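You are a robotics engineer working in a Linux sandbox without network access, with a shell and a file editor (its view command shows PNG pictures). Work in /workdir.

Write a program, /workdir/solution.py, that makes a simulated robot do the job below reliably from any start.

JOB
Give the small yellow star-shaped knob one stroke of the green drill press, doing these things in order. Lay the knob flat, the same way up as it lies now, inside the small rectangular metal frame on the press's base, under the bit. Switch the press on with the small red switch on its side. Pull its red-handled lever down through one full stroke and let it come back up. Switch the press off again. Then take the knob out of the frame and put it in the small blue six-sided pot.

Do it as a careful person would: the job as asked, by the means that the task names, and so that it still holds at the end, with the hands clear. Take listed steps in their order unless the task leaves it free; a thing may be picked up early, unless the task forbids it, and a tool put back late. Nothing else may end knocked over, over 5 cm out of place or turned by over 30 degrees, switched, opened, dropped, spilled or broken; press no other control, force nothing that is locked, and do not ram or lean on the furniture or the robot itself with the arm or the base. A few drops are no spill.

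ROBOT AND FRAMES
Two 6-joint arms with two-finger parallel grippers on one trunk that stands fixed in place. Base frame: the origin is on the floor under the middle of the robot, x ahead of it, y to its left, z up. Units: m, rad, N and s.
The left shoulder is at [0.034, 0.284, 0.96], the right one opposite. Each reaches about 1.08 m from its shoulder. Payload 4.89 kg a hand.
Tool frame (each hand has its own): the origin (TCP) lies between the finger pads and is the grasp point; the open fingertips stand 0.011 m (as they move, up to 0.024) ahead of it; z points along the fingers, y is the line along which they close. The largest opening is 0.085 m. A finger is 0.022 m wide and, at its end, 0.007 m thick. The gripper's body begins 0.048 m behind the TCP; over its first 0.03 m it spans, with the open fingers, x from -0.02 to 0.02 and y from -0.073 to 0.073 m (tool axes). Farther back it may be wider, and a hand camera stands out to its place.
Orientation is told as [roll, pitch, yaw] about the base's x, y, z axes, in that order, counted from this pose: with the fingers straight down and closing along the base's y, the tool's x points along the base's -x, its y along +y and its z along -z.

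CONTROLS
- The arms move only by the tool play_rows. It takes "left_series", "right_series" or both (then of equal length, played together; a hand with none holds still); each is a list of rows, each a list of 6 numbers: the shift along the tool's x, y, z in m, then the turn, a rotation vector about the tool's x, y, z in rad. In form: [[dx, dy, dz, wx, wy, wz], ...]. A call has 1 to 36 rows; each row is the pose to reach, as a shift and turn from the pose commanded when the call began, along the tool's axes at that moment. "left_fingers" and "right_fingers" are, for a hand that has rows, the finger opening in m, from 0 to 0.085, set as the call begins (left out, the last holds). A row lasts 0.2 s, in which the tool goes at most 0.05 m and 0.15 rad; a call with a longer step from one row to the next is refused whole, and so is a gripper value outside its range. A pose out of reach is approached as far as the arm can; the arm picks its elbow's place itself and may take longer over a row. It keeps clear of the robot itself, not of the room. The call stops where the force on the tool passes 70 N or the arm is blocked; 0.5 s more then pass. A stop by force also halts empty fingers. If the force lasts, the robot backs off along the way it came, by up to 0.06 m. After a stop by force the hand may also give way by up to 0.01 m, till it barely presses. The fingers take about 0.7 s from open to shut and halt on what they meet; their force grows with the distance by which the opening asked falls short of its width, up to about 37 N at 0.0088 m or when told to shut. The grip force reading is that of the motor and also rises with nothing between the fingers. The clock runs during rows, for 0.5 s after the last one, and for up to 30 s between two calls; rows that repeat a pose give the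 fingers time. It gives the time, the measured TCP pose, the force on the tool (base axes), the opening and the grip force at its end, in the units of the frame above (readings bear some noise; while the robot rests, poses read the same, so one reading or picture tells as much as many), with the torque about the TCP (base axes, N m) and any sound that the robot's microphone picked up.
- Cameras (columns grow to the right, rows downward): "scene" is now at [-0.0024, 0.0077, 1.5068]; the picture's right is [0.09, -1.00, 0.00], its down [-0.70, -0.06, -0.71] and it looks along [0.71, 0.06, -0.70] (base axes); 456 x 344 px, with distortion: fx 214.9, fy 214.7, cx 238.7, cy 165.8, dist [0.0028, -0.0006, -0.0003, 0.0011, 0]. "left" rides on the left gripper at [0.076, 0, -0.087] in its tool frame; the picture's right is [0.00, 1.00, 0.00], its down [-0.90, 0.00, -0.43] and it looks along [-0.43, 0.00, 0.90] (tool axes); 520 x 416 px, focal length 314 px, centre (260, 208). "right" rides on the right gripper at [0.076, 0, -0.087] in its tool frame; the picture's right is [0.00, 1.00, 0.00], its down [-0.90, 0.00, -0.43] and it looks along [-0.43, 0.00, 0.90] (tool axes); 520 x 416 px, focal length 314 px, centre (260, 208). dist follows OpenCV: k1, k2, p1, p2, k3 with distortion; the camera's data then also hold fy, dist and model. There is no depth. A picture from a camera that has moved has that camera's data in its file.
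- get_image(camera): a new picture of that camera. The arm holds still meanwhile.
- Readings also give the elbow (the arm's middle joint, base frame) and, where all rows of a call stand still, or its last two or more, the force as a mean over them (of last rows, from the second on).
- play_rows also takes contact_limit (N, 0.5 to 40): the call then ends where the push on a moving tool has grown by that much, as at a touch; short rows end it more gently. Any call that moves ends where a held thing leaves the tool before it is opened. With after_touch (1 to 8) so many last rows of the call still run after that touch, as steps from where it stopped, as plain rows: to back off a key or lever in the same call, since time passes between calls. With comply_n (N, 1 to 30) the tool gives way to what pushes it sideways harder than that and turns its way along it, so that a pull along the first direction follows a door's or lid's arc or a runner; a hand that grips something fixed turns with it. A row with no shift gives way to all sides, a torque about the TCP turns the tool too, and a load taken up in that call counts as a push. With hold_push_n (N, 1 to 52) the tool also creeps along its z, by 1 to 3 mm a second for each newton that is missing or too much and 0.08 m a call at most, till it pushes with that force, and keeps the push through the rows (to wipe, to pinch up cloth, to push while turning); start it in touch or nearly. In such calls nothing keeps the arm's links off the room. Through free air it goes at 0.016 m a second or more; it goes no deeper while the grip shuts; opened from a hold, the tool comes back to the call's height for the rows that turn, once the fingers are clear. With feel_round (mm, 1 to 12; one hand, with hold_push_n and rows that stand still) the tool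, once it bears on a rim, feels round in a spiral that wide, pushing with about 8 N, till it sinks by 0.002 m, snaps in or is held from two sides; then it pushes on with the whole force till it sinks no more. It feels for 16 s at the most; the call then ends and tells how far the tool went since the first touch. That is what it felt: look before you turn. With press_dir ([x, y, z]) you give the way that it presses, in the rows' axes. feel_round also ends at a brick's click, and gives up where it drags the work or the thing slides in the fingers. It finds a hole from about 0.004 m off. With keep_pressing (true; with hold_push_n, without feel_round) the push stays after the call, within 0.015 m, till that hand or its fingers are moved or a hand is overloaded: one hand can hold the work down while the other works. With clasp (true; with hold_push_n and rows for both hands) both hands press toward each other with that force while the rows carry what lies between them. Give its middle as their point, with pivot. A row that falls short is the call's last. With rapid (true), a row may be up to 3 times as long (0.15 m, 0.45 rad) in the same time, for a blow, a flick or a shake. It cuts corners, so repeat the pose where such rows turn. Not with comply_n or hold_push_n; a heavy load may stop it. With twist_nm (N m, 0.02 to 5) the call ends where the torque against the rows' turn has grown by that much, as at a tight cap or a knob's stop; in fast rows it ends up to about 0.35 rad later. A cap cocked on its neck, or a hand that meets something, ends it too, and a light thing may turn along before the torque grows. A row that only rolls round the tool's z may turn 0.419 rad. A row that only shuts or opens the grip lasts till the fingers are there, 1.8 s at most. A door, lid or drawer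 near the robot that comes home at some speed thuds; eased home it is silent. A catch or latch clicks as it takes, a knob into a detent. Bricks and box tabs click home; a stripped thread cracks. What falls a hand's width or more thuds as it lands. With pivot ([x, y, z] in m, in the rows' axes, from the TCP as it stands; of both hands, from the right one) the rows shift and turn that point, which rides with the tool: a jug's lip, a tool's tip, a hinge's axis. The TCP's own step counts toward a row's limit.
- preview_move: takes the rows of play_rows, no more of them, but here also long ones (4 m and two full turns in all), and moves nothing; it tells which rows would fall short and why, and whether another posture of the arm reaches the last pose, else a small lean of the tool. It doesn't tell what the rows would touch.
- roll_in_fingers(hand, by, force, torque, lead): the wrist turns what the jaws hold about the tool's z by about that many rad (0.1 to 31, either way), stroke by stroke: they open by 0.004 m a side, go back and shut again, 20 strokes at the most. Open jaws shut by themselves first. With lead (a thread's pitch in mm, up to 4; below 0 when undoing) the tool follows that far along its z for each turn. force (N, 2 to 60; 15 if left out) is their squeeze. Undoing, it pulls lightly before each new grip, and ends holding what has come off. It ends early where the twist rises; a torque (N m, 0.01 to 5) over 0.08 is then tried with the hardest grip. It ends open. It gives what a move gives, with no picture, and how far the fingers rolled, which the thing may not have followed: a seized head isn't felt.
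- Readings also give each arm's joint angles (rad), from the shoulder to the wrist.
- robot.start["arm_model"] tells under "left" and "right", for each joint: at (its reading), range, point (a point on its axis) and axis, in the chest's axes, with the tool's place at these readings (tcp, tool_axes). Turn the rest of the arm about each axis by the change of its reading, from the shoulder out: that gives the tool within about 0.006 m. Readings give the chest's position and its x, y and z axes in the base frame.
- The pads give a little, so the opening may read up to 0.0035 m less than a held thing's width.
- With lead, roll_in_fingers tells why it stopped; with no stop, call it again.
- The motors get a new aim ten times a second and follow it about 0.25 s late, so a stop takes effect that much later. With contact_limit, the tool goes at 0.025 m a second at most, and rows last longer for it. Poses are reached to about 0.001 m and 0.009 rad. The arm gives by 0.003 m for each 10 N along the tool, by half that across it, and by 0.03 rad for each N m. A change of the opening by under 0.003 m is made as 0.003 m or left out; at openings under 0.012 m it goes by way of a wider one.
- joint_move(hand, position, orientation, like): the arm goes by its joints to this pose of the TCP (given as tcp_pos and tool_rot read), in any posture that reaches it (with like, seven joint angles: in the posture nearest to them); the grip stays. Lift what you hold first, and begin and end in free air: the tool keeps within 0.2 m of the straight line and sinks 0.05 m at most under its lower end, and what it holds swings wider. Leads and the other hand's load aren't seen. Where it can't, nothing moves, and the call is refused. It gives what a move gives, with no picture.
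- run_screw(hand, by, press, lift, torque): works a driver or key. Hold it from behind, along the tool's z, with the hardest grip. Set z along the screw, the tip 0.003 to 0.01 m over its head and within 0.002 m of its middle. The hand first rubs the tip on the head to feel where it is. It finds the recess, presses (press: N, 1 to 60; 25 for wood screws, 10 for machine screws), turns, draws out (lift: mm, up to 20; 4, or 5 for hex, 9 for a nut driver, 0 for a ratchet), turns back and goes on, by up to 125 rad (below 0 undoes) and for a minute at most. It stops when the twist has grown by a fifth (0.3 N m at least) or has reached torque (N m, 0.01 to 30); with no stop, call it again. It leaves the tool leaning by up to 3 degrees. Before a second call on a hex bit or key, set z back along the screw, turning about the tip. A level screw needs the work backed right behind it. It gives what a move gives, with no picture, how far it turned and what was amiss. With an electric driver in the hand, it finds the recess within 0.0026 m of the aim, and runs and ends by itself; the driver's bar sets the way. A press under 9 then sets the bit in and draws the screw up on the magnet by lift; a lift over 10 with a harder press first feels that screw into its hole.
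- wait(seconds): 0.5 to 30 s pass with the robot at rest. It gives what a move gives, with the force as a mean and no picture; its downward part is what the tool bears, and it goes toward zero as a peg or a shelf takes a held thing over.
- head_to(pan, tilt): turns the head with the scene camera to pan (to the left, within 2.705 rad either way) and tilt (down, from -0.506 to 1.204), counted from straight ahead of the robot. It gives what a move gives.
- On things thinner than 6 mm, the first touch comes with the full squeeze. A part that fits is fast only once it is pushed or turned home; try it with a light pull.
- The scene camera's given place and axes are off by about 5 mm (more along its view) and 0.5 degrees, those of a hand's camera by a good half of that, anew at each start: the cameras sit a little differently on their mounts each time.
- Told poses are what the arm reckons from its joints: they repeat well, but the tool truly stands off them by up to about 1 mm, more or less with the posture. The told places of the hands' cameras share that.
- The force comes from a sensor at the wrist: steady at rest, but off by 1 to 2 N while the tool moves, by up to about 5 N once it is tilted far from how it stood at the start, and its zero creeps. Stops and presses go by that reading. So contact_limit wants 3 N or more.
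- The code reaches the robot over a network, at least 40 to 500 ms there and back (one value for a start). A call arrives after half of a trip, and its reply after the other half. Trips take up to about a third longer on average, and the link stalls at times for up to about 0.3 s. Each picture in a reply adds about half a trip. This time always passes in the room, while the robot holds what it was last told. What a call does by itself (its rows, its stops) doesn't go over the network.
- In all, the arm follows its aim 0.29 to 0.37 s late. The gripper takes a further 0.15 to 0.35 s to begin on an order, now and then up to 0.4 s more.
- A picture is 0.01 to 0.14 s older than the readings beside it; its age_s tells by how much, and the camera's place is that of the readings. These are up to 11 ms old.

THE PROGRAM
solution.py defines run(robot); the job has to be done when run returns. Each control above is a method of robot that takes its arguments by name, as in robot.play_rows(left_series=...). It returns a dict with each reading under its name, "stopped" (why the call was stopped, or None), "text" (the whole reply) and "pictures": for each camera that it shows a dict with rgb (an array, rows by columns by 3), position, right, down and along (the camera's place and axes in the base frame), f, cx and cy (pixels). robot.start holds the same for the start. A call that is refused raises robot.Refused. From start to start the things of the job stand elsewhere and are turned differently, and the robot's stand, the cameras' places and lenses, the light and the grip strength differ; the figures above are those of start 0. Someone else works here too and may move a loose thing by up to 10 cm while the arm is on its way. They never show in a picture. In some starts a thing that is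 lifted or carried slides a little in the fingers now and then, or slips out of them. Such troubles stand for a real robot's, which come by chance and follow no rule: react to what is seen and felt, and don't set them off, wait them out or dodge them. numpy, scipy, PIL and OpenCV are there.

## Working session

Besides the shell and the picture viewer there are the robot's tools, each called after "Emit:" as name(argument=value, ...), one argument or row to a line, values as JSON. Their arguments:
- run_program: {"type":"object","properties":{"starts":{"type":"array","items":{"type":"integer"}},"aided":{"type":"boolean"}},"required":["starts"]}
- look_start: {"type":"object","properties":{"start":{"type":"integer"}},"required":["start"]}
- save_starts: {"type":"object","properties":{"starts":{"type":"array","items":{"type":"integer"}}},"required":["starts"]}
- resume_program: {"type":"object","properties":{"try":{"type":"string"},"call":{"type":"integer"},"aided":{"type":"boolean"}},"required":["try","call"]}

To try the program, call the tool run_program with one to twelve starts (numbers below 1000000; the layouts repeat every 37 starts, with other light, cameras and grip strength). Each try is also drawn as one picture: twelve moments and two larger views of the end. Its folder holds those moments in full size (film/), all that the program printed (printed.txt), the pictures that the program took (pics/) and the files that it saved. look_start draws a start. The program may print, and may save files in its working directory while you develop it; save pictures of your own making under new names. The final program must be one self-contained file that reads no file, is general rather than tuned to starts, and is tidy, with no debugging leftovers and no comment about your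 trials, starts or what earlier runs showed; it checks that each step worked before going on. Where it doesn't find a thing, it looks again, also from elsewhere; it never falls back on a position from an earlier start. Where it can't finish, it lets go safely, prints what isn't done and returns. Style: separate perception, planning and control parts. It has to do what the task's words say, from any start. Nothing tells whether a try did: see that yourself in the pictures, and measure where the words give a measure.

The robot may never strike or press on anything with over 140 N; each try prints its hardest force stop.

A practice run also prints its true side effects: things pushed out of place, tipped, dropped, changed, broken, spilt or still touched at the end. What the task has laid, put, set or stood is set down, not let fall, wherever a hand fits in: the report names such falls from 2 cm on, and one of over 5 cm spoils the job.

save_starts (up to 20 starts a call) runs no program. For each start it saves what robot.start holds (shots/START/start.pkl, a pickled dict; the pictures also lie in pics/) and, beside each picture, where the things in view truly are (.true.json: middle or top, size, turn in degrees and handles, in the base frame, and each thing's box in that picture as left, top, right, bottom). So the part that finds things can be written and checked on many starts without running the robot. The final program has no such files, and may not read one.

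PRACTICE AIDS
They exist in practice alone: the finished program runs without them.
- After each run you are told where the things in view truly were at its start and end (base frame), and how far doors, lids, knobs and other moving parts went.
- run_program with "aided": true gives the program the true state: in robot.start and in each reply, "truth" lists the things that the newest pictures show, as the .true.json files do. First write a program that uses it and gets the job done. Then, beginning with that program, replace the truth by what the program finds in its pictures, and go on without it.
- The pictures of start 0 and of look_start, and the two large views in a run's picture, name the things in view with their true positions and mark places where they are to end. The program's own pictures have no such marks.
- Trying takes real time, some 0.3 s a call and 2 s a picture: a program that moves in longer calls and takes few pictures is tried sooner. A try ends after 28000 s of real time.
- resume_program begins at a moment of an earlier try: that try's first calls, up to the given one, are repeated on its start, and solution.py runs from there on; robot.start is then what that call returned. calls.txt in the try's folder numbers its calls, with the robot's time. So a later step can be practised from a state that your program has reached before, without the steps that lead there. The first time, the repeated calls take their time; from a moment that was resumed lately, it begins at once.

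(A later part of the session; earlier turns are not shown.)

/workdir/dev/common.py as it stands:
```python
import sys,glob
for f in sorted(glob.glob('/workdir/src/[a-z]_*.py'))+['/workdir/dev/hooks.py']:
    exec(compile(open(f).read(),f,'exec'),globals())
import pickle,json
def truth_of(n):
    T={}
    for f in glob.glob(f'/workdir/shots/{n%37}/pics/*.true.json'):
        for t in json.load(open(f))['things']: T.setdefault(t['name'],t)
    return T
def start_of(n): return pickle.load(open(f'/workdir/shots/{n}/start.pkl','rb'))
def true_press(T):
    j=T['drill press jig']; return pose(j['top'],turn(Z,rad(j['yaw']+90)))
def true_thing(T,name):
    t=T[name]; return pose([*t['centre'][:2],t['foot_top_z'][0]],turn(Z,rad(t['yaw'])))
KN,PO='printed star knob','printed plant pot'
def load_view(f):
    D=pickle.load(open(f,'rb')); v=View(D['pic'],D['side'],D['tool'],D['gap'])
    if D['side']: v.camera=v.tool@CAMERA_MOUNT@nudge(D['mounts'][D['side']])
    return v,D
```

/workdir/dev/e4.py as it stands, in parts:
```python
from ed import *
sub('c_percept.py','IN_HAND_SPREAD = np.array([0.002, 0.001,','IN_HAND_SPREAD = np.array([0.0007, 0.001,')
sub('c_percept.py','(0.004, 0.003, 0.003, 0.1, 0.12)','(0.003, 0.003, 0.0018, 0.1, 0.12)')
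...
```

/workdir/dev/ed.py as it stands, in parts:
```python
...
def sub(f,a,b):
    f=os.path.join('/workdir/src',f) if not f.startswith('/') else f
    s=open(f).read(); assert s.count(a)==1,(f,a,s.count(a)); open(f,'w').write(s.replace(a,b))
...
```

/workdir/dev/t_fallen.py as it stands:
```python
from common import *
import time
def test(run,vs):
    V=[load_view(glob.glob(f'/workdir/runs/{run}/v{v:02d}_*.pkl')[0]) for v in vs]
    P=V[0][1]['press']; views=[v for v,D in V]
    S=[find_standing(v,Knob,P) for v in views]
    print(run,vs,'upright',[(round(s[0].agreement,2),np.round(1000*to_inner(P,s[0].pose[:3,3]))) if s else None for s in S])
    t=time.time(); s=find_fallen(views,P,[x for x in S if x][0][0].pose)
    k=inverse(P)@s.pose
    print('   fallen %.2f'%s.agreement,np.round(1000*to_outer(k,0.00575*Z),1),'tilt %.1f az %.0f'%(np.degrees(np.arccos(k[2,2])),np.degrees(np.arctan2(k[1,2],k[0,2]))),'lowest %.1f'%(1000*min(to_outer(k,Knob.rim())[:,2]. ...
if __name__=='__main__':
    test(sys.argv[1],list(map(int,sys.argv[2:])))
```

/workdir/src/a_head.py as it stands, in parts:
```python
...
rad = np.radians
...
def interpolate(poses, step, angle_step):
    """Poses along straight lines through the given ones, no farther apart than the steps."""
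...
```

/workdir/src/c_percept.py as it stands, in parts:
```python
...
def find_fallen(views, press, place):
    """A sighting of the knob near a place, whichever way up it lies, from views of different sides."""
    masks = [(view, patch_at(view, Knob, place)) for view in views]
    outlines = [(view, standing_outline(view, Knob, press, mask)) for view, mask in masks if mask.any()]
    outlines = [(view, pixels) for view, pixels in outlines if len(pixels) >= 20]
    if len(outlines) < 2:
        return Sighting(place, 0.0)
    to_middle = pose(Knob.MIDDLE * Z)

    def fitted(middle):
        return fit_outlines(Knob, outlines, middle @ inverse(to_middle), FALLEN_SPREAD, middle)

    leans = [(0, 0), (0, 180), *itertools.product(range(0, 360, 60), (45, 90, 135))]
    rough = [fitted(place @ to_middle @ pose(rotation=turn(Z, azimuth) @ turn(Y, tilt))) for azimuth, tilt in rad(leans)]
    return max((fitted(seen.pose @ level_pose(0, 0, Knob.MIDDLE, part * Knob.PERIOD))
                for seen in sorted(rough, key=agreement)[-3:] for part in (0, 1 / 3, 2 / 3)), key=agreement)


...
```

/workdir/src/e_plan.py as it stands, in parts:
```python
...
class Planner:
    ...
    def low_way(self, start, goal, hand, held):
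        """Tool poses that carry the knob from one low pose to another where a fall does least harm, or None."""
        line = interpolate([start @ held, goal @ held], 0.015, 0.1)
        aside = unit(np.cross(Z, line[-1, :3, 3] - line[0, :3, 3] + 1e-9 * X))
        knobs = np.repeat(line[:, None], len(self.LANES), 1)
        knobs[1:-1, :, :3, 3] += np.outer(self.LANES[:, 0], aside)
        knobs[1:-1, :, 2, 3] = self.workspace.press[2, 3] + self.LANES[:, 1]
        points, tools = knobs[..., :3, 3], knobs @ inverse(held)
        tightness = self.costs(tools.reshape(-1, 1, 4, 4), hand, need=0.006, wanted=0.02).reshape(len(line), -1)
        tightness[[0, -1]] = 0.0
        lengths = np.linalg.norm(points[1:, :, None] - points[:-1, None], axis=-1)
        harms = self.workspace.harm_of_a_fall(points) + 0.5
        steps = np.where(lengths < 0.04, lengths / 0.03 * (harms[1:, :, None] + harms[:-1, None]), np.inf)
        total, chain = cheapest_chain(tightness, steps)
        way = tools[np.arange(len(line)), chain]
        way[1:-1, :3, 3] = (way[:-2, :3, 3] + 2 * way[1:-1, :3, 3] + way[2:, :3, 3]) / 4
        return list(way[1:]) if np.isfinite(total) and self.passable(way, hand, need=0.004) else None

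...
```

Emit:
run_program(
  starts=[9010,9011,9012,9013,9014,9015,9016,9017],
)

```text
start 9010: the program ran to its end; ended at 368 s after 126 calls; force stops 0; side effects: none; picture: runs/018_start9010/film.png
truly, at the start (base frame, m): printed star knob middle [0.931, -0.071, 0.752], turned -54.0 degrees; drill press jig top [0.718, 0.109, 0.76], turned -45.0 degrees; drill press power switch middle [0.748, 0.195, 0.935], slid to 0.0 (shut 0.0, open 0.014); drill press lever middle [0.746, 0.069, 1.029], turned to -0.0 degrees (shut 0.0, open 78.0); printed plant pot middle [0.639, 0.019, 0.768], turned -155.0 degrees; drill press ram middle [0.719, 0.111, 0.943], slid to -0.0 (shut 0.0, open 0.055); drill press chuck middle [0.718, 0.109, 0.861], turned to 0.0 degrees (shut 0.0, open 360.0)
truly, at the end (base frame, m): printed star knob middle [0.639, 0.02, 0.756], turned -32.0 degrees; drill press jig top [0.718, 0.109, 0.76], turned -45.0 degrees; drill press power switch middle [0.748, 0.195, 0.935], slid to -0.0 (shut 0.0, open 0.014); drill press lever middle [0.746, 0.069, 1.029], turned to -0.0 degrees (shut 0.0, open 78.0); printed plant pot middle [0.639, 0.02, 0.768], turned -157.0 degrees; filament spool middle [0.317, 0.997, 0.71], turned -39.0 degrees; filament spool middle [0.187, 1.127, 0.71], turned 86.0 degrees; filament spool middle [0.386, 0.928, 0.71], turned -83.0 degrees
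truly, parts that move: drill press power switch slides from 0 (shut) to 14 (open) mm: 0 at the start, 0 to 14 on the way, -0 at the end; drill press lever turns from 0 (shut) to 78 (open) degrees: -0 at the start, -0 to 76.6 on the way, -0 at the end; drill press ram slides from 0 (shut) to 55 (open) mm: -0 at the start, -0 to 53.5 on the way, -0 at the end; drill press chuck turns from 0 (shut) to 360 (open) degrees: 0 at the start, 0 to 163849 on the way, 163849 at the end; red model car front wheels turns from 0 (shut) to 360 (open) degrees: -0 at the start, -0 to -0 on the way, -0 at the end; disc sander disc turns from 0 (shut) to 360 (open) degrees: 0 at the start, 0 to 0 on the way, 0 at the end
Setback: the knob slipped out of the fingers.
Setback: the knob slipped out of the fingers.
The job is done.

start 9011: the program ran to its end; ended at 278 s after 107 calls; force stops 0; side effects: none; picture: runs/018_start9011/film.png
truly, at the start (base frame, m): printed star knob middle [0.73, 0.054, 0.752], turned -101.0 degrees; drill press jig top [0.541, 0.074, 0.76], turned -45.0 degrees; drill press power switch middle [0.572, 0.159, 0.935], slid to 0.0 (shut 0.0, open 0.014); drill press lever middle [0.569, 0.033, 1.029], turned to -0.0 degrees (shut 0.0, open 78.0); printed plant pot middle [0.351, 0.105, 0.768], turned -127.0 degrees; drill press ram middle [0.542, 0.075, 0.943], slid to -0.0 (shut 0.0, open 0.055); drill press chuck middle [0.541, 0.074, 0.861], turned to 0.0 degrees (shut 0.0, open 360.0)
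truly, at the end (base frame, m): printed star knob middle [0.351, 0.104, 0.756], turned -100.0 degrees; drill press jig top [0.541, 0.074, 0.76], turned -45.0 degrees; drill press power switch middle [0.572, 0.159, 0.935], slid to -0.0 (shut 0.0, open 0.014); drill press lever middle [0.569, 0.033, 1.029], turned to -0.0 degrees (shut 0.0, open 78.0); printed plant pot middle [0.35, 0.105, 0.768], turned -127.0 degrees; red model car front wheels middle [0.259, 0.8, 0.913], turned to -0.0 degrees (shut 0.0, open 360.0); model car middle [0.248, 0.841, 0.928], turned 105.0 degrees; red model car rear wheels middle [0.237, 0.883, 0.913], turned to -0.0 degrees (shut 0.0, open 360.0); filament spool middle [0.209, 0.893, 0.71], turned -83.0 degrees; filament spool middle [0.266, 0.836, 0.71], turned 43.0 degrees; filament spool middle [0.14, 0.962, 0.71], turned -39.0 degrees
truly, parts that move: drill press power switch slides from 0 (shut) to 14 (open) mm: 0 at the start, 0 to 14 on the way, -0 at the end; drill press lever turns from 0 (shut) to 78 (open) degrees: -0 at the start, -0 to 76.5 on the way, -0 at the end; drill press ram slides from 0 (shut) to 55 (open) mm: -0 at the start, -0 to 53.4 on the way, -0 at the end; drill press chuck turns from 0 (shut) to 360 (open) degrees: 0 at the start, 0 to 139507 on the way, 139507 at the end; red model car front wheels turns from 0 (shut) to 360 (open) degrees: -0 at the start, -0 to -0 on the way, -0 at the end; red model car rear wheels turns from 0 (shut) to 360 (open) degrees: -0 at the start, -0 to -0 on the way, -0 at the end; blue model car rear wheels turns from 0 (shut) to 360 (open) degrees: -0 at the start, -0 to -0 on the way, -0 at the end; blue model car front wheels turns from 0 (shut) to 360 (open) degrees: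 -0 at the start, -0 to -0 on the way, -0 at the end
Setback: the knob slipped out of the fingers.
Setback: the knob slipped out of the fingers.
The job is done.

start 9012: the program ran to its end; ended at 299 s after 111 calls; force stops 0; side effects: none; picture: runs/018_start9012/film.png
truly, at the start (base frame, m): printed star knob middle [0.921, -0.198, 0.752], turned 58.0 degrees; drill press jig top [0.785, 0.02, 0.76], turned -90.0 degrees; drill press power switch middle [0.867, 0.059, 0.935], slid to 0.0 (shut 0.0, open 0.014); drill press lever middle [0.776, -0.029, 1.029], turned to -0.0 degrees (shut 0.0, open 78.0); printed plant pot middle [0.765, 0.208, 0.768], turned 124.0 degrees
truly, at the end (base frame, m): printed star knob middle [0.679, 0.165, 0.756], turned 73.0 degrees; drill press jig top [0.785, 0.02, 0.76], turned -90.0 degrees; drill press power switch middle [0.867, 0.059, 0.935], slid to -0.0 (shut 0.0, open 0.014); drill press lever middle [0.776, -0.029, 1.029], turned to -0.0 degrees (shut 0.0, open 78.0); printed plant pot middle [0.679, 0.165, 0.768], turned 124.0 degrees
truly, parts that move: drill press power switch slides from 0 (shut) to 14 (open) mm: 0 at the start, 0 to 14 on the way, -0 at the end; drill press lever turns from 0 (shut) to 78 (open) degrees: -0 at the start, -0 to 76.6 on the way, -0 at the end; drill press ram slides from 0 (shut) to 55 (open) mm: -0 at the start, -0 to 53.5 on the way, -0 at the end; drill press chuck turns from 0 (shut) to 360 (open) degrees: 0 at the start, 0 to 153190 on the way, 153190 at the end; disc sander disc turns from 0 (shut) to 360 (open) degrees: 0 at the start, 0 to 0 on the way, 0 at the end
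Setback: the knob slipped out of the fingers.
Setback: the knob slipped out of the fingers.
The job is done.

start 9013: the program ran to its end; ended at 443 s after 159 calls; force stops 0; side effects: none; picture: runs/018_start9013/film.png
truly, at the start (base frame, m): printed star knob middle [0.711, -0.003, 0.752], turned 122.0 degrees; drill press jig top [0.612, 0.074, 0.76], turned -45.0 degrees; drill press power switch middle [0.642, 0.159, 0.935], slid to 0.0 (shut 0.0, open 0.014); drill press lever middle [0.64, 0.033, 1.029], turned to -0.0 degrees (shut 0.0, open 78.0); printed plant pot middle [0.47, 0.17, 0.768], turned -165.0 degrees; drill press ram middle [0.613, 0.075, 0.943], slid to -0.0 (shut 0.0, open 0.055); drill press chuck middle [0.612, 0.074, 0.861], turned to 0.0 degrees (shut 0.0, open 360.0)
truly, at the end (base frame, m): printed star knob middle [0.469, 0.17, 0.756], turned -8.0 degrees; drill press jig top [0.612, 0.074, 0.76], turned -45.0 degrees; drill press power switch middle [0.642, 0.159, 0.935], slid to -0.0 (shut 0.0, open 0.014); drill press lever middle [0.64, 0.033, 1.029], turned to -0.0 degrees (shut 0.0, open 78.0); printed plant pot middle [0.469, 0.169, 0.768], turned -165.0 degrees; model car middle [0.46, 0.7, 0.928], turned 120.0 degrees
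truly, parts that move: drill press power switch slides from 0 (shut) to 14 (open) mm: 0 at the start, 0 to 14 on the way, -0 at the end; drill press lever turns from 0 (shut) to 78 (open) degrees: -0 at the start, -0 to 76.5 on the way, -0 at the end; drill press ram slides from 0 (shut) to 55 (open) mm: -0 at the start, -0 to 53.4 on the way, -0 at the end; drill press chuck turns from 0 (shut) to 360 (open) degrees: 0 at the start, 0 to 160143 on the way, 160143 at the end; blue model car rear wheels turns from 0 (shut) to 360 (open) degrees: -0 at the start, -0 to -0 on the way, -0 at the end; disc sander disc turns from 0 (shut) to 360 (open) degrees: 0 at the start, 0 to 0 on the way, 0 at the end; red model car front wheels turns from 0 (shut) to 360 (open) degrees: -0 at the start, -0 to -0 on the way, -0 at the end; disc sander power switch slides from 0 (shut) to 14 (open) mm: 0 at the start, 0 to 0 on the way, 0 at the end
Setback: the knob slipped out of the fingers.
Setback: the knob slipped out of the fingers.
Setback: the knob slipped out of the fingers.
The job is done.

start 9014: the program ran to its end; ended at 276 s after 110 calls; force stops 0; side effects: none; picture: runs/018_start9014/film.png
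truly, at the start (base frame, m): printed star knob middle [0.723, -0.183, 0.752], turned -145.0 degrees; drill press jig top [0.682, 0.074, 0.76], turned -45.0 degrees; drill press power switch middle [0.713, 0.159, 0.935], slid to 0.0 (shut 0.0, open 0.014); drill press lever middle [0.711, 0.033, 1.029], turned to -0.0 degrees (shut 0.0, open 78.0); printed plant pot middle [0.532, 0.213, 0.768], turned -141.0 degrees; drill press ram middle [0.683, 0.075, 0.943], slid to -0.0 (shut 0.0, open 0.055)
truly, at the end (base frame, m): printed star knob middle [0.533, 0.214, 0.756], turned -125.0 degrees; drill press jig top [0.682, 0.074, 0.76], turned -45.0 degrees; drill press power switch middle [0.713, 0.159, 0.935], slid to -0.0 (shut 0.0, open 0.014); drill press lever middle [0.711, 0.033, 1.029], turned to -0.0 degrees (shut 0.0, open 78.0); printed plant pot middle [0.532, 0.213, 0.768], turned -140.0 degrees; filament spool middle [0.282, 0.962, 0.71], turned -39.0 degrees
truly, parts that move: drill press power switch slides from 0 (shut) to 14 (open) mm: 0 at the start, 0 to 14 on the way, -0 at the end; drill press lever turns from 0 (shut) to 78 (open) degrees: -0 at the start, -0 to 76.6 on the way, -0 at the end; drill press ram slides from 0 (shut) to 55 (open) mm: -0 at the start, -0 to 53.5 on the way, -0 at the end; red model car front wheels turns from 0 (shut) to 360 (open) degrees: -0 at the start, -0 to -0 on the way, -0 at the end; drill press chuck turns from 0 (shut) to 360 (open) degrees: 0 at the start, 0 to 153166 on the way, 153166 at the end; disc sander disc turns from 0 (shut) to 360 (open) degrees: 0 at the start, 0 to 0 on the way, 0 at the end; disc sander power switch slides from 0 (shut) to 14 (open) mm: 0 at the start, 0 to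 0 on the way, 0 at the end; red model car rear wheels turns from 0 (shut) to 360 (open) degrees: -0 at the start, -0 to -0 on the way, -0 at the end
Setback: the knob slipped out of the fingers.
Setback: the knob slipped out of the fingers.
The job is done.

start 9015: the program ran to its end; ended at 348 s after 110 calls; force stops 0; side effects: none; picture: runs/018_start9015/film.png
truly, at the start (base frame, m): printed star knob middle [0.849, -0.098, 0.752], turned 95.0 degrees; drill press jig top [0.612, 0.003, 0.76], turned -45.0 degrees; drill press power switch middle [0.642, 0.089, 0.935], slid to 0.0 (shut 0.0, open 0.014); drill press lever middle [0.64, -0.037, 1.029], turned to -0.0 degrees (shut 0.0, open 78.0); printed plant pot middle [0.588, 0.217, 0.768], turned -11.0 degrees; drill press ram middle [0.613, 0.005, 0.943], slid to -0.0 (shut 0.0, open 0.055); drill press chuck middle [0.612, 0.003, 0.861], turned to 0.0 degrees (shut 0.0, open 360.0)
truly, at the end (base frame, m): printed star knob middle [0.587, 0.217, 0.756], turned 36.0 degrees; drill press jig top [0.612, 0.003, 0.76], turned -45.0 degrees; drill press power switch middle [0.642, 0.089, 0.935], slid to -0.0 (shut 0.0, open 0.014); drill press lever middle [0.64, -0.037, 1.029], turned to -0.0 degrees (shut 0.0, open 78.0); printed plant pot middle [0.588, 0.217, 0.768], turned -11.0 degrees
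truly, parts that move: drill press power switch slides from 0 (shut) to 14 (open) mm: 0 at the start, 0 to 14 on the way, -0 at the end; drill press lever turns from 0 (shut) to 78 (open) degrees: -0 at the start, -0 to 76.6 on the way, -0 at the end; drill press ram slides from 0 (shut) to 55 (open) mm: -0 at the start, -0 to 53.5 on the way, -0 at the end; drill press chuck turns from 0 (shut) to 360 (open) degrees: 0 at the start, 0 to 173555 on the way, 173555 at the end; blue model car rear wheels turns from 0 (shut) to 360 (open) degrees: -0 at the start, -0 to -0 on the way, -0 at the end; disc sander disc turns from 0 (shut) to 360 (open) degrees: 0 at the start, 0 to 0 on the way, 0 at the end; red model car rear wheels turns from 0 (shut) to 360 (open) degrees: -0 at the start, -0 to -0 on the way, -0 at the end; red model car front wheels turns from 0 (shut) to 360 (open) degrees: -0 at the start, -0 to -0 on the way, -0 at the end
Setback: the knob slipped out of the fingers.
Setback: the knob slipped out of the fingers.
The job is done.

start 9016: the program ran to its end; ended at 381 s after 146 calls; force stops 0; side effects: none; picture: runs/018_start9016/film.png
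truly, at the start (base frame, m): printed star knob middle [0.878, -0.004, 0.752], turned 4.0 degrees; drill press jig top [0.647, 0.109, 0.76], turned -45.0 degrees; drill press power switch middle [0.678, 0.195, 0.935], slid to 0.0 (shut 0.0, open 0.014); drill press lever middle [0.675, 0.069, 1.029], turned to -0.0 degrees (shut 0.0, open 78.0); printed plant pot middle [0.541, 0.046, 0.768], turned 72.0 degrees
truly, at the end (base frame, m): printed star knob middle [0.525, 0.127, 0.754], turned 70.0 degrees; drill press jig top [0.647, 0.109, 0.76], turned -45.0 degrees; drill press power switch middle [0.678, 0.195, 0.935], slid to -0.0 (shut 0.0, open 0.014); drill press lever middle [0.675, 0.069, 1.029], turned to -0.0 degrees (shut 0.0, open 78.0); printed plant pot middle [0.541, 0.046, 0.768], turned 72.0 degrees; model car middle [0.354, 0.877, 0.928], turned 105.0 degrees; red model car rear wheels middle [0.343, 0.918, 0.913], turned to -0.0 degrees (shut 0.0, open 360.0); filament spool middle [0.246, 0.997, 0.71], turned -39.0 degrees; filament spool middle [0.315, 0.928, 0.71], turned -83.0 degrees; model car middle [0.495, 0.735, 0.928], turned 120.0 degrees
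truly, parts that move: drill press power switch slides from 0 (shut) to 14 (open) mm: 0 at the start, 0 to 14 on the way, -0 at the end; drill press lever turns from 0 (shut) to 78 (open) degrees: -0 at the start, -0 to 76.6 on the way, -0 at the end; red model car rear wheels turns from 0 (shut) to 360 (open) degrees: -0 at the start, -0 to -0 on the way, -0 at the end; red model car front wheels turns from 0 (shut) to 360 (open) degrees: -0 at the start, -0 to -0 on the way, -0 at the end; blue model car rear wheels turns from 0 (shut) to 360 (open) degrees: -0 at the start, -0 to -0 on the way, -0 at the end; drill press ram slides from 0 (shut) to 55 (open) mm: -0 at the start, -0 to 53.5 on the way, -0 at the end; drill press chuck turns from 0 (shut) to 360 (open) degrees: 0 at the start, 0 to 159872 on the way, 159872 at the end; disc sander disc turns from 0 (shut) to 360 (open) degrees: 0 at the start, 0 to 0 on the way, 0 at the end
Setback: the knob slipped out of the fingers.
Setback: the knob slipped out of the fingers.
Setback: there is no free way for the right arm.
Setback: the knob isn't where it was.
Setback: there is no free way for the right arm.
Setback: there is no free way for the right arm.
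Setback: there is no free way for the right arm.
Setback: there is no free way for the right arm.
Setback: there is no free way for the right arm.
Setback: the knob isn't where it was.
Stopped, because it didn't work in several attempts. Not done: put the knob in the pot; move the hands clear.

start 9017: the program ran to its end; ended at 110 s after 50 calls; force stops 0; side effects: star knob on the floor; picture: runs/018_start9017/film.png
truly, at the start (base frame, m): printed star knob middle [0.633, -0.011, 0.752], turned 1.0 degrees; drill press jig top [0.682, 0.074, 0.76], turned -45.0 degrees; drill press power switch middle [0.713, 0.159, 0.935], slid to 0.0 (shut 0.0, open 0.014); drill press lever middle [0.711, 0.033, 1.029], turned to -0.0 degrees (shut 0.0, open 78.0); printed plant pot middle [0.527, 0.05, 0.768], turned 49.0 degrees; drill press ram middle [0.683, 0.075, 0.943], slid to -0.0 (shut 0.0, open 0.055)
truly, at the end (base frame, m): printed star knob middle [0.77, 0.099, 0.012], turned -133.0 degrees; drill press jig top [0.682, 0.074, 0.76], turned -45.0 degrees; drill press power switch middle [0.713, 0.159, 0.935], slid to 0.0 (shut 0.0, open 0.014); drill press lever middle [0.711, 0.033, 1.029], turned to -0.0 degrees (shut 0.0, open 78.0); printed plant pot middle [0.527, 0.05, 0.768], turned 49.0 degrees; red model car rear wheels middle [0.378, 0.883, 0.913], turned to -0.0 degrees (shut 0.0, open 360.0); model car middle [0.389, 0.841, 0.928], turned 105.0 degrees; filament spool middle [0.282, 0.962, 0.71], turned -39.0 degrees; filament spool middle [0.151, 1.092, 0.71], turned 86.0 degrees; filament spool middle [0.351, 0.893, 0.71], turned -83.0 degrees; filament spool middle [0.408, 0.836, 0.71], turned 43.0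 degrees
truly, parts that move: drill press power switch slides from 0 (shut) to 14 (open) mm: 0 at the start, 0 to 0 on the way, 0 at the end; drill press lever turns from 0 (shut) to 78 (open) degrees: -0 at the start, -0 to -0 on the way, -0 at the end; drill press ram slides from 0 (shut) to 55 (open) mm: -0 at the start, -0 to -0 on the way, -0 at the end; red model car rear wheels turns from 0 (shut) to 360 (open) degrees: -0 at the start, -0 to -0 on the way, -0 at the end; red model car front wheels turns from 0 (shut) to 360 (open) degrees: -0 at the start, -0 to -0 on the way, -0 at the end; drill press chuck turns from 0 (shut) to 360 (open) degrees: 0 at the start, 0 to 0 on the way, 0 at the end; disc sander disc turns from 0 (shut) to 360 (open) degrees: 0 at the start, 0 to 0 on the way, 0 at the end; blue model car front wheels turns from 0 (shut) to 360 (open) degrees: -0 at the start, -0 to -0 on the way, -0 at the end
Setback: the knob slipped out of the fingers.
Stopped, because the knob wasn't found on the bench. Not done: lay the knob in the frame; switch the press on; pull the lever; switch the press off; put the knob in the pot; move the hands clear.
```

```bash
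cd /workdir && python dev/digest.py 018 | cut -c1-260; grep -n "FAIL" -B8 runs/018_start9016/log.txt | sed -n 1,40p | cut -c1-200
```

```text
018_start9010 | k0err 0.2 | K 0.95 0.45 0.63 0.35 0.54 0.94 0.96 0.92 0.83 | P 0.99 0.98 | seat -11.1,-1.5 -11.0,-1.0 | hand 0.97/0.8/-1 | still 0.92/0.4/1.00 0.96/1.1/1.00 0.94/0.6/1.00 0.92/0.3/1.00 0.86/0.3/1.00 | land 3
      [ 46.4 v7] INJECT drop at 0.6577 [-0.0295 -0.0821  0.0181]
      PRINT Setback: the knob slipped out of the fingers.
      [ 61.0 v9] fallen 0.92 [ -23.7 -149.1    0.7] tilt 133.8 az 90 under -19.2
      [107.2 v12] fallen 0.97 [ -79.1 -159.3   -1.3] tilt 91.6 az 66 under -21.3
      [154.4 v15] fallen 0.95 [-127.3 -153.6  -20.3] tilt 3.5 az 56 under -21.2
      [345.6 v28] no low way
      [348.5 v28] INJECT drop at 0.8655 [-0.1103 -0.0068  0.0692]
      PRINT Setback: the knob slipped out of the fingers.
018_start9011 | k0err 1.4 | K 0.96 0.93 0.94 0.90 0.87 0.94 0.94 | P 0.99 0.99 0.99 | seat -11.1,-1.2 -10.7,0.4 | hand 0.93/0.5/-3 0.97/0.4/-1 | still 0.96/0.4/1.00 0.90/0.3/1.00 0.76/0.9/0.99 0.88/0.6/1.00 0.96/0.5/1.00 | land 1
      [ 42.2 v7] INJECT drop at 0.759 [-0.0211 -0.0477  0.0182]
      PRINT Setback: the knob slipped out of the fingers.
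      [ 51.9 v9] fallen 0.95 [-24.3 -45.1   0.5] tilt 3.6 az -12 under -0.5
      [214.9 v22] INJECT drop at 0.4044 [-0.0508  0.0616  0.018 ]
      PRINT Setback: the knob slipped out of the fingers.
      [231.5 v25] fallen 0.94 [-50.8  61.6   0.5] tilt 0.4 az -68 under 0.4
018_start9012 | k0err 0.6 | K 0.96 0.96 0.97 0.91 0.84 0.81 0.86 | P 0.98 0.96 0.99 0.99 | seat -11.3,-1.4 -10.9,0.4 | hand 0.94/1.2/-0 0.93/0.7/-1 | still 0.97/0.3/1.00 0.98/0.4/1.00 0.72/1.5/1.00 0.85/0.2/1.00 0.95/0.8/1.00 | land 1
      [ 43.5 v7] INJECT drop at 0.9342 [-0.0304 -0.1685  0.0196]
      PRINT Setback: the knob slipped out of the fingers.
      [ 53.3 v9] fallen 0.93 [ -30.8 -164.2  -19.4] tilt 1.2 az 4 under -19.7
      [231.1 v22] INJECT drop at 0.1832 [-0.0513  0.0293  0.0183]
      PRINT Setback: the knob slipped out of the fingers.
      [238.4 v23] noticed pot 0.9576 0.0962
      [250.7 v26] fallen 0.86 [-51.   29.5   3.3] tilt 12.1 az 147 under 0.0
018_start9013 | k0err 1.2 | K 0.95 0.72 0.79 0.91 0.86 0.00 0.94 0.88 0.63 0.67 0.34 0.33 0.96 0.97 | P 0.98 0.99 0.99 0.99 0.99 0.99 | seat -11.3,-1.5 -11.2,0.9 | hand 0.94/1.0/-0 0.95/0.8/-1 | still 0.98/0.2/1.00 0.83/0.5/1.00 0.87/1.2/1.00 0.94/0.4/1.00 0.9
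      [ 41.6 v7] INJECT drop at 0.8039 [-0.034  -0.02    0.0183]
      PRINT Setback: the knob slipped out of the fingers.
      [ 52.1 v9] fallen 0.87 [-41.8 -14.6   5. ] tilt 12.5 az -174 under 2.2
      [232.0 v22] INJECT drop at 0.3467 [-0.0681  0.0586  0.0187]
      PRINT Setback: the knob slipped out of the fingers.
      [249.9 v25] fallen 0.96 [-128.5   67.9    4.3] tilt 177.3 az -78 under -19.7
      [277.4 v26]    reply right stopped in row 30 (right hand): the held thing left the tool; the commanded pose is now the measured one [] gap 0.0000
      PRINT Setback: the knob slipped out of the fingers.
      [291.6 v29] fallen 0.95 [ -40.9 -158.5    1.7] tilt 134.8 az 31 under -18.0
      [343.6 v33] fallen 0.96 [-132.4 -160.3   -1.2] tilt 89.0 az 170 under -20.9
      [391.8 v37] fallen 0.96 [ -80.  -198.8  -20.2] tilt 1.1 az 24 under -20.5
018_start9014 | k0err 1.3 | K 0.93 0.81 0.84 0.91 0.86 0.44 0.94 0.96 | P 0.99 0.99 0.99 | seat -11.3,-0.6 -10.7,0.8 | hand 0.92/0.5/-0 0.92/0.9/-1 | still 0.95/0.3/1.00 0.94/0.2/1.00 0.88/1.0/1.00 0.95/0.2/1.00 0.95/0.8/1.00 | land 1
      [ 42.3 v7] INJECT drop at 0.9066 [-0.0388 -0.043   0.0181]
      PRINT Setback: the knob slipped out of the fingers.
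      [ 51.7 v9] fallen 0.94 [-38.6 -41.9   3.3] tilt 8.9 az -90 under 1.1
      [213.0 v22] INJECT drop at 0.6864 [-0.0593  0.1436  0.0203]
      PRINT Setback: the knob slipped out of the fingers.
      [230.8 v25] fallen 0.94 [-59.3 144.3 -19.5] tilt 0.9 az -136 under -19.7
018_start9015 | k0err 1.0 | K 0.93 0.92 0.90 0.92 0.82 0.86 0.75 | P 0.98 0.99 0.99 | seat -11.3,0.1 -11.2,2.1 | hand 0.91/0.8/-1 0.92/1.6/-1 | still 0.97/1.0/1.00 0.90/0.8/1.00 0.86/0.4/0.99 0.93/0.5/1.00 0.94/0.7/1.00 | land 1
      [ 57.6 v7] INJECT drop at 0.8125 [-0.0279 -0.0486  0.018 ]
      PRINT Setback: the knob slipped out of the fingers.
      [ 69.7 v9] fallen 0.92 [-29.  -50.3   0.5] tilt 2.9 az -24 under -0.2
      [270.5 v22] INJECT drop at 0.1986 [-0.0248  0.0302  0.017 ]
      PRINT Setback: the knob slipped out of the fingers.
      [289.2 v25] fallen 0.89 [-25.3  33.9   3.6] tilt 11.1 az 91 under 1.0
018_start9016 | k0err 0.9 | K 0.96 0.96 0.96 0.93 0.88 0.48 0.66 0.73 0.70 0.44 0.68 0.71 0.69 0.73 0.69 0.72 0.71 0.69 0.69 0.72 0.70 | P 0.99 0.99 0.98 0.99 0.99 0.99 0.99 0.99 0.99 | seat -10.8,-1.7 -10.4,-0.8 | hand 0.96/1.4/-1 | still 0.94/0.6/1.00 0.96/0
      [ 43.3 v7] INJECT drop at 0.2225 [ 0.0417 -0.1848  0.018 ]
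      PRINT Setback: the knob slipped out of the fingers.
      [ 54.7 v9] fallen 0.97 [  46.5 -180.8  -18.9] tilt 1.5 az 31 under -19.3
      [226.1 v22] INJECT drop at 0.5205 [-0.0709  0.0519  0.0452]
      PRINT Setback: the knob slipped out of the fingers.
      [250.1 v25] fallen 0.91 [-78.8  91.1   1.5] tilt 133.3 az 50 under -18.5
      [250.1 v25] FAIL right 0 [ 0.703  0.724  1.382  2.059  1.653 -1.121] [ 0.7043  0.7243  1.3819  2.0586  1.6533 -1.1204] [[0.0392 0.0363]]
      PRINT Setback: there is no free way for the right arm.
      [263.6 v28] fallen 0.92 [-73.   99.  -10.1] tilt 45.8 az -128 under -22.0
      PRINT Setback: the knob isn't where it was.
      [289.8 v32] fallen 0.89 [-78.8  91.6   2. ] tilt 135.3 az 50 under -17.7
      [289.8 v32] FAIL right 0 [ 0.703  0.726  1.381  2.065  1.66  -1.127] [ 0.7037  0.7274  1.3798  2.0651  1.6593 -1.1264] [[0.0374 0.036 ]]
      PRINT Setback: there is no free way for the right arm.
      [303.3 v35] fallen 0.90 [-78.3  91.9  -0.5] tilt 133.3 az 52 under -20.5
      [303.3 v35] FAIL right 0 [ 0.71   0.728  1.377  2.065  1.66  -1.122] [ 0.7115  0.7284  1.3762  2.0638  1.66   -1.1207] [[0.042  0.0406]]
      PRINT Setback: there is no free way for the right arm.
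      [316.5 v38] fallen 0.90 [-78.1  92.3  -1.2] tilt 134.8 az 53 under -21.1
      [316.5 v38] FAIL right 0 [ 0.71   0.726  1.379  2.066  1.66  -1.121] [ 0.7116  0.7275  1.3788  2.0664  1.6604 -1.1207] [[0.0424 0.0408]]
      PRINT Setback: there is no free way for the right arm.
      [329.4 v41] fallen 0.91 [-78.3  92.   -0.4] tilt 134.7 az 52 under -20.3
      [329.4 v41] FAIL right 0 [ 0.712  0.728  1.375  2.061  1.663 -1.122] [ 0.7121  0.7284  1.375   2.0614  1.6627 -1.1221] [[0.0425 0.0418]]
      PRINT Setback: there is no free way for the right arm.
      [344.3 v44] fallen 0.91 [-78.2  92.   -0.3] tilt 135.2 az 54 under -20.2
      [344.3 v44] FAIL right 0 [ 0.709  0.726  1.379  2.066  1.656 -1.117] [ 0.7095  0.7249  1.3798  2.0675  1.6561 -1.1161] [[0.0426 0.0402]]
      PRINT Setback: there is no free way for the right arm.
      [358.0 v47] fallen 0.90 [-72.9  99.   -9.9] tilt 47.2 az -128 under -22.1
      PRINT Setback: the knob isn't where it was.
      PRINT Stopped, because it didn't work in several attempts. Not done: put the knob in the pot; move the hands clear.
018_start9017 | k0err 0.8 | K 0.94 | P  | seat  | hand  | still 0.84/0.4/1.00 | land 0
      [ 43.5 v7] INJECT drop at 0.4369 [-0.0828 -0.0124  0.0181]
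      PRINT Setback: the knob slipped out of the fingers.
      [ 51.6 v8] seen no knob
      [ 54.2 v9] seen no knob
      [ 68.3 v11] seen no knob
      [ 71.7 v12] seen no knob
      [ 75.1 v13] seen no knob
      [ 77.4 v14] seen no knob
      [ 80.8 v15] seen no knob
      [ 83.6 v16] seen no knob
      [ 88.0 v17] seen no knob
      [ 91.3 v18] seen no knob
      [ 94.0 v19] seen no knob
      [ 96.2 v20] seen no knob
      [100.7 v21] seen no knob
      [104.1 v22] seen no knob
      PRINT Stopped, because the knob wasn't found on the bench. Not done: lay the knob in the frame; switch the press on; pull the lever; switch the press off; put the knob in
48-[226.1 v22] INJECT drop at 0.5205 [-0.0709  0.0519  0.0452]
49-PRINT Setback: the knob slipped out of the fingers.
50-[233.9 v23] seen pot 0.99 [-119.5   29.8  -20.2] -3.1
51-[233.9 v23] warm 45 0 2.7426 15.4524
52-[242.5 v24] seen knob 0.48 [-76.7  95.3 -20.2] -30.6
53-[242.5 v24] fallen 0.00 [-76.7  95.3 -20.2] tilt 0.0 az 97 under -20.2
54-[250.1 v25] seen knob 0.66 [-74.   98.  -18.9] 33.6
55-[250.1 v25] fallen 0.91 [-78.8  91.1   1.5] tilt 133.3 az 50 under -18.5
56:[250.1 v25] FAIL right 0 [ 0.703  0.724  1.382  2.059  1.653 -1.121] [ 0.7043  0.7243  1.3819  2.0586  1.6533 -1.1204] [[0.0392 0.0363]]
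--
64-[275.8 v29] still there knob 0.491 0.0022 0.9263
65-PRINT Setback: the knob isn't where it was.
66-[280.4 v30] seen pot 0.99 [-119.3   29.9  -19.7] -2.7
67-[280.4 v30] warm 45 0 3.2958 16.4184
68-[283.2 v31] seen knob 0.44 [-74.3  92.5 -19.6] 15.1
69-[283.2 v31] fallen 0.00 [-74.3  92.5 -19.6] tilt 0.0 az -111 under -19.6
70-[289.8 v32] seen knob 0.68 [-74.1  98.4 -18.7] 33.3
71-[289.8 v32] fallen 0.89 [-78.8  91.6   2. ] tilt 135.3 az 50 under -17.7
72:[289.8 v32] FAIL right 0 [ 0.703  0.726  1.381  2.065  1.66  -1.127] [ 0.7037  0.7274  1.3798  2.0651  1.6593 -1.1264] [[0.0374 0.036 ]]
73-PRINT Setback: there is no free way for the right arm.
74-[298.4 v33] seen pot 0.99 [-119.2   29.9  -20.6] -2.8
75-[298.4 v33] warm 45 0 2.8103 14.7306
76-[301.1 v34] seen knob 0.71 [-74.   97.9 -19.1] 33.7
77-[301.1 v34] fallen 0.00 [-74.   97.9 -19.1] tilt 0.0 az 171 under -19.1
78-[303.3 v35] seen knob 0.69 [-73.9  98.1 -19.1] 33.3
79-[303.3 v35] fallen 0.90 [-78.3  91.9  -0.5] tilt 133.3 az 52 under -20.5
80:[303.3 v35] FAIL right 0 [ 0.71   0.728  1.377  2.065  1.66  -1.122] [ 0.7115  0.7284  1.3762  2.0638  1.66   -1.1207] [[0.042  0.0406]]
81-PRINT Setback: there is no free way for the right arm.
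82-[311.6 v36] seen pot 0.99 [-119.3   29.7  -19.8] -2.9
83-[311.6 v36] warm 45 0 2.4889 14.3384
84-[314.2 v37] seen knob 0.73 [-74.1  98.  -19.1] 33.4
85-[314.2 v37] fallen 0.00 [-74.1  98.  -19.1] tilt 0.0 az 158 under -19.1
86-[316.5 v38] seen knob 0.69 [-74.   98.1 -19.2] 33.2
87-[316.5 v38] fallen 0.90 [-78.1  92.3  -1.2] tilt 134.8 az 53 under -21.1
88:[316.5 v38] FAIL right 0 [ 0.71   0.726  1.379  2.066  1.66  -1.121] [ 0.7116  0.7275  1.3788  2.0664  1.6604 -1.1207] [[0.0424 0.0408]]
89-PRINT Setback: there is no free way for the right arm.
90-[324.6 v39] seen pot 0.99 [-119.2   29.8  -20.6] -2.8
91-[324.6 v39] warm 45 0 2.5428 14.5936
92-[327.2 v40] seen knob 0.72 [-74.1  97.8 -19. ] 33.9
93-[327.2 v40] fallen 0.00 [-74.1  97.8 -19. ] tilt 0.0 az 166 under -19.0
```

```bash
cd /workdir && sed -n 12,45p runs/018_start9010/log.txt | cut -c1-200; grep -h "landed" runs/018_*/log.txt runs/015_*/log.txt | cut -c1-100
```

```text
[ 40.5 v7] gripped 0.0152
[ 46.4 v7] INJECT drop at 0.6577 [-0.0295 -0.0821  0.0181]
PRINT Setback: the knob slipped out of the fingers.
[ 54.4 v8] seen knob 0.45 [ -21.7 -147.7  -20.1] -13.9
[ 54.4 v8] fallen 0.00 [ -21.7 -147.7  -20.1] tilt 0.0 az -95 under -20.1
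[ 61.0 v9] seen knob 0.63 [ -21.  -139.6  -18.5] -4.8
[ 61.0 v9] fallen 0.92 [ -23.7 -149.1    0.7] tilt 133.8 az 90 under -19.2
[ 61.0 v9] pick right inf 0.0897
[ 73.8 v10] still there knob 0.9586 0.0011 1.0
[ 80.2 v10] gripped 0.04
[103.4 v11] seen knob 0.35 [ -71.9 -154.9  -19.9] -1.2
[103.4 v11] fallen 0.00 [ -71.9 -154.9  -19.9] tilt 0.0 az -33 under -19.9
[107.2 v12] seen knob 0.54 [ -73.2 -143.8  -19.7] -19.8
[107.2 v12] fallen 0.97 [ -79.1 -159.3   -1.3] tilt 91.6 az 66 under -21.3
[107.2 v12] pick right inf 0.0897
[121.4 v13] still there knob 0.9381 0.0006 1.0
[128.1 v13] gripped 0.04
[150.3 v14] seen knob 0.94 [-127.6 -153.3  -19.3] -10.3
[150.3 v14] fallen 0.00 [-127.6 -153.3  -19.3] tilt 0.0 az 104 under -19.3
[154.4 v15] seen knob 0.96 [-127.4 -153.9  -19.3] -10.5
[154.4 v15] fallen 0.95 [-127.3 -153.6  -20.3] tilt 3.5 az 56 under -21.2
[154.4 v15] pick right 0.0897 0.0897
[166.1 v16] still there knob 0.9221 0.0003 1.0
[173.0 v16] gripped 0.016
[179.2 v17] in hand 0.9742 [ 0.      0.0008  0.0001  0.0027 -0.0223  0.0127]
[187.2 v17] landed 0 [-0.0001  0.0009  0.0051]
[192.6 v17] landed 0.0015 [-0.0016  0.0011  0.0052]
[199.2 v17] landed -0.0015 [ 0.0007  0.     -0.0007]
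[203.0 v17] at wall [ 0.0017 -0.001   0.0008]
[212.5 v18] seen knob 0.92 [-11.1  -1.5   0.3] -5.3
[212.5 v18] STEP switch the press on
[226.8 v19] switch -0.0028
[233.8 v19] switch sliding -3.6773 0.0184
[236.3 v19] switch end 0.0051 -1.2029 0.018
[187.2 v17] landed 0 [-0.0001  0.0009  0.0051]
[192.6 v17] landed 0.0015 [-0.0016  0.0011  0.0052]
[199.2 v17] landed -0.0015 [ 0.0007  0.     -0.0007]
[ 78.6 v11] landed 0 [0.0006 0.0003 0.0015]
[ 84.0 v11] landed 0 [0.0001 0.0001 0.001 ]
[ 80.8 v11] landed 0 [0.0007 0.0002 0.0011]
[ 78.8 v11] landed 0 [0.0001 0.0002 0.0005]
[102.1 v11] landed 0 [-0.0008  0.0001  0.0011]
[ 84.9 v11] landed 0 [ 0.0004 -0.0004  0.0022]
[ 44.6 v8] landed 0 [ 0.0008 -0.0007  0.0065]
[ 50.3 v8] landed 0.0015 [-0.0001  0.0012  0.0006]
[ 45.0 v8] landed 0 [-0.0003 -0.0001  0.0006]
[ 50.0 v8] landed 0 [-0.0002 -0.0001  0.0012]
[ 55.6 v8] landed 0 [-0.     -0.0002  0.0003]
[ 55.4 v8] landed 0 [0.0001 0.0006 0.0005]
[ 52.4 v8] landed 0 [-0.0004  0.0005  0.0065]
[ 57.4 v8] landed 0.0015 [-0.0015  0.0014  0.0068]
[ 63.5 v8] landed -0.0015 [ 0.0006 -0.0004  0.0008]
[ 66.4 v8] landed 0 [ 0.0001 -0.0001 -0.    ]
[ 53.2 v8] landed 0 [-0.0001  0.0001 -0.0002]
[ 49.0 v8] landed 0 [ 0.0002 -0.0003  0.0008]
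[ 47.8 v8] landed 0 [ 0.0005 -0.0007  0.0059]
[ 53.4 v8] landed 0.0015 [-0.0004  0.0004 -0.0003]
[ 49.8 v8] landed 0 [0.0003 0.0002 0.0012]
[ 50.4 v8] landed 0 [0.0001 0.0011 0.0009]
```

```bash
cd /workdir/dev && python - <<'EOF'
from ed import *
sub('e_plan.py','line = interpolate([start @ held, goal @ held], 0.015, 0.1)','line = interpolate(np.array([start, start, goal, goal]) @ held, 0.015, 0.1)')
sub('c_percept.py','''    if len(outlines) < 2:
''','''    sights = np.reshape([view.camera[:3, 2] for view, _ in outlines], (-1, 3))
    if (sights @ sights.T).min(initial=1.0) > np.cos(rad(25)):
''')
EOF
export OMP_NUM_THREADS=1; (python t_carry.py c1.png 0 1 3 4 6 8 9 10 11 14 16 19 23 25 27 > c1.txt &  python t_carry.py c2.png 2 5 7 12 15 17 18 20 21 24 26 28 29 32 34 > c2.txt; wait); cat c1.txt c2.txt | cut -c1-170; python t_fallen.py 018_start9016 24 25;
```

```text
 0 r seat  low0    0/42   0/42 zmax  25 xmin  -56 tilt  0 len 203 harm  0.28 | r pot low0    0/38 -75/28 zmax  54 xmin  -56 tilt  9 len 294 harm  0.86 0.4s
 1 r seat  low0    0/42   0/42 zmax  25 xmin  -56 tilt  0 len 176 harm  0.25 | r pot low0    0/38   0/28 zmax  54 xmin  -81 tilt  9 len 203 harm  0.83 0.2s
 3 r seat  low0   30/50   0/50 zmax  25 xmin  -56 tilt  0 len 128 harm  0.20 | r pot low0    0/38   0/28 zmax  54 xmin -126 tilt  9 len 205 harm  0.95 0.2s
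 4 r seat  low0   20/50   0/50 zmax  25 xmin  -56 tilt  0 len 279 harm  0.34 | l pot low0    0/38 -60/28 zmax  54 xmin  -56 tilt  9 len 236 harm  0.81 0.3s
 6 r seat  low0    0/42   0/42 zmax  25 xmin -164 tilt  0 len 360 harm  0.66 | r pot low0    0/38   0/28 zmax  54 xmin -126 tilt  9 len 136 harm  0.95 0.2s
 8 r seat  low3    0/42  20/42 zmax  25 xmin  -53 tilt  0 len 191 harm  0.26 | r pot TRANSIT zmax  54 xmin -108 tilt  9 len  65 harm  0.71 1.2s
 9 r seat  low0    0/42   0/42 zmax  25 xmin -115 tilt  0 len  81 harm  0.22 | r pot low0    0/38  45/28 zmax  54 xmin -131 tilt  9 len 279 harm  1.03 0.3s
10 r seat  low0    0/42   0/42 zmax  25 xmin -153 tilt  0 len 259 harm  0.49 | r pot low0    0/38  15/28 zmax  54 xmin -117 tilt  9 len 200 harm  1.03 0.2s
11 r seat  low0    0/42   0/42 zmax  25 xmin -138 tilt  0 len  89 harm  0.29 | r pot low0    0/38 -15/28 zmax  54 xmin  -56 tilt  9 len 329 harm  0.87 0.4s
14 r seat  low0    0/42   0/42 zmax  25 xmin -111 tilt  0 len 275 harm  0.37 | r pot low0    0/38 -30/28 zmax  54 xmin -124 tilt  9 len  91 harm  0.94 0.2s
16 r relay low0 -130/15  -4/15 zmax  25 xmin  -44 tilt  0 len 234 harm  0.22 | r pot low0    0/38  30/28 zmax  54 xmin  -56 tilt  9 len 119 harm  0.79 0.3s
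19 r seat  low0  -60/46 -20/46 zmax  25 xmin  -53 tilt  0 len 294 harm  0.36 | r pot low0    0/38 -15/28 zmax  54 xmin -121 tilt  9 len  87 harm  0.90 0.2s
23 r seat  low0    0/42   0/42 zmax  25 xmin -167 tilt  0 len 291 harm  0.62 | r pot low0    0/38   0/28 zmax  54 xmin  -66 tilt  9 len 256 harm  0.84 0.3s
25 r seat  low0  -20/42   0/42 zmax  25 xmin  -56 tilt  0 len 281 harm  0.34 | r pot low0    0/38  30/28 zmax  54 xmin -121 tilt  9 len  89 harm  0.92 0.2s
27 r seat  low0    0/42  50/42 zmax  25 xmin  -40 tilt  0 len 273 harm  0.33 | r pot low0   60/48 105/28 zmax  57 xmin -135 tilt 20 len 174 harm  1.00 0.2s
 2 r seat  low0    0/42   0/42 zmax  25 xmin  -56 tilt  0 len 184 harm  0.27 | r pot low0    0/38  30/28 zmax  54 xmin  -56 tilt  9 len 258 harm  0.82 0.3s
 5 r seat  low0    0/42   0/42 zmax  25 xmin  -56 tilt  0 len 279 harm  0.35 | r pot low0    0/38   0/28 zmax  54 xmin  -66 tilt  9 len 194 harm  0.78 0.3s
 7 r seat  low0    0/42   0/42 zmax  25 xmin -138 tilt  0 len 219 harm  0.39 | r pot low0    0/38 -60/28 zmax  54 xmin  -56 tilt  9 len 303 harm  0.85 0.3s
12 r seat  low0    0/42   0/42 zmax  25 xmin -125 tilt  0 len 205 harm  0.33 | r pot low0    0/38 -15/28 zmax  54 xmin  -56 tilt  9 len 216 harm  0.78 0.3s
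15 r seat  low0    0/55   0/55 zmax  25 xmin  -99 tilt  0 len 143 harm  0.24 | r pot low0    0/38  45/28 zmax  54 xmin -131 tilt  9 len 232 harm  0.99 0.3s
17 r seat  low0   50/42   0/42 zmax  25 xmin  -56 tilt  0 len 252 harm  0.31 | r pot low0    0/38  45/28 zmax  54 xmin  -57 tilt  9 len 212 harm  0.78 0.3s
18 r seat  low0    0/55   0/55 zmax  25 xmin  -56 tilt  0 len 231 harm  0.29 | l pot low0    0/38 -45/28 zmax  54 xmin  -56 tilt  9 len 226 harm  0.78 0.3s
20 r seat  low0    0/42   0/42 zmax  25 xmin  -56 tilt  0 len 259 harm  0.32 | r pot low0    0/38  15/28 zmax  54 xmin -114 tilt  9 len 240 harm  0.91 0.3s
21 r relay low0    0/30   2/30 zmax  25 xmin  -44 tilt  0 len 181 harm  0.17 | r pot low0    0/38   0/28 zmax  54 xmin  -74 tilt  9 len 234 harm  0.82 0.3s
24 r seat  low0  -20/42   0/42 zmax  25 xmin  -56 tilt  0 len 281 harm  0.35 | r pot low0    0/38 -60/28 zmax  54 xmin  -56 tilt  9 len 310 harm  0.87 0.4s
26 r seat  low0    0/46   0/46 zmax  25 xmin -109 tilt  0 len  64 harm  0.20 | r pot low0    0/38   0/28 zmax  54 xmin -129 tilt  9 len 226 harm  0.97 0.3s
28 r seat  low0    0/46   0/46 zmax  25 xmin -108 tilt  0 len 130 harm  0.26 | r pot low0    0/38  15/28 zmax  54 xmin  -71 tilt  9 len 220 harm  0.79 0.3s
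29 r seat  low0  -30/50   0/50 zmax  25 xmin  -56 tilt  0 len 332 harm  0.39 | r pot low0    0/38   0/28 zmax  54 xmin  -56 tilt  9 len 204 harm  0.79 0.3s
32 r seat  low0    0/42   0/42 zmax  25 xmin -170 tilt  0 len 372 harm  0.73 | r pot low0    0/38  15/28 zmax  54 xmin  -82 tilt  9 len 186 harm  0.86 0.3s
34 r seat  low0  -20/42  50/42 zmax  25 xmin  -40 tilt  0 len 276 harm  0.35 | r pot low0   60/48  15/28 zmax  57 xmin  -63 tilt 20 len 240 harm  0.79 0.3s
018_start9016 [24, 25] upright [(np.float64(0.48), array([-77.,  95., -20.])), (np.float64(0.66), array([-74.,  98., -19.]))]
   fallen 0.91 [-76.4  94.5  -2.3] tilt 133.4 az 49 lowest -20.6 6.0s
```

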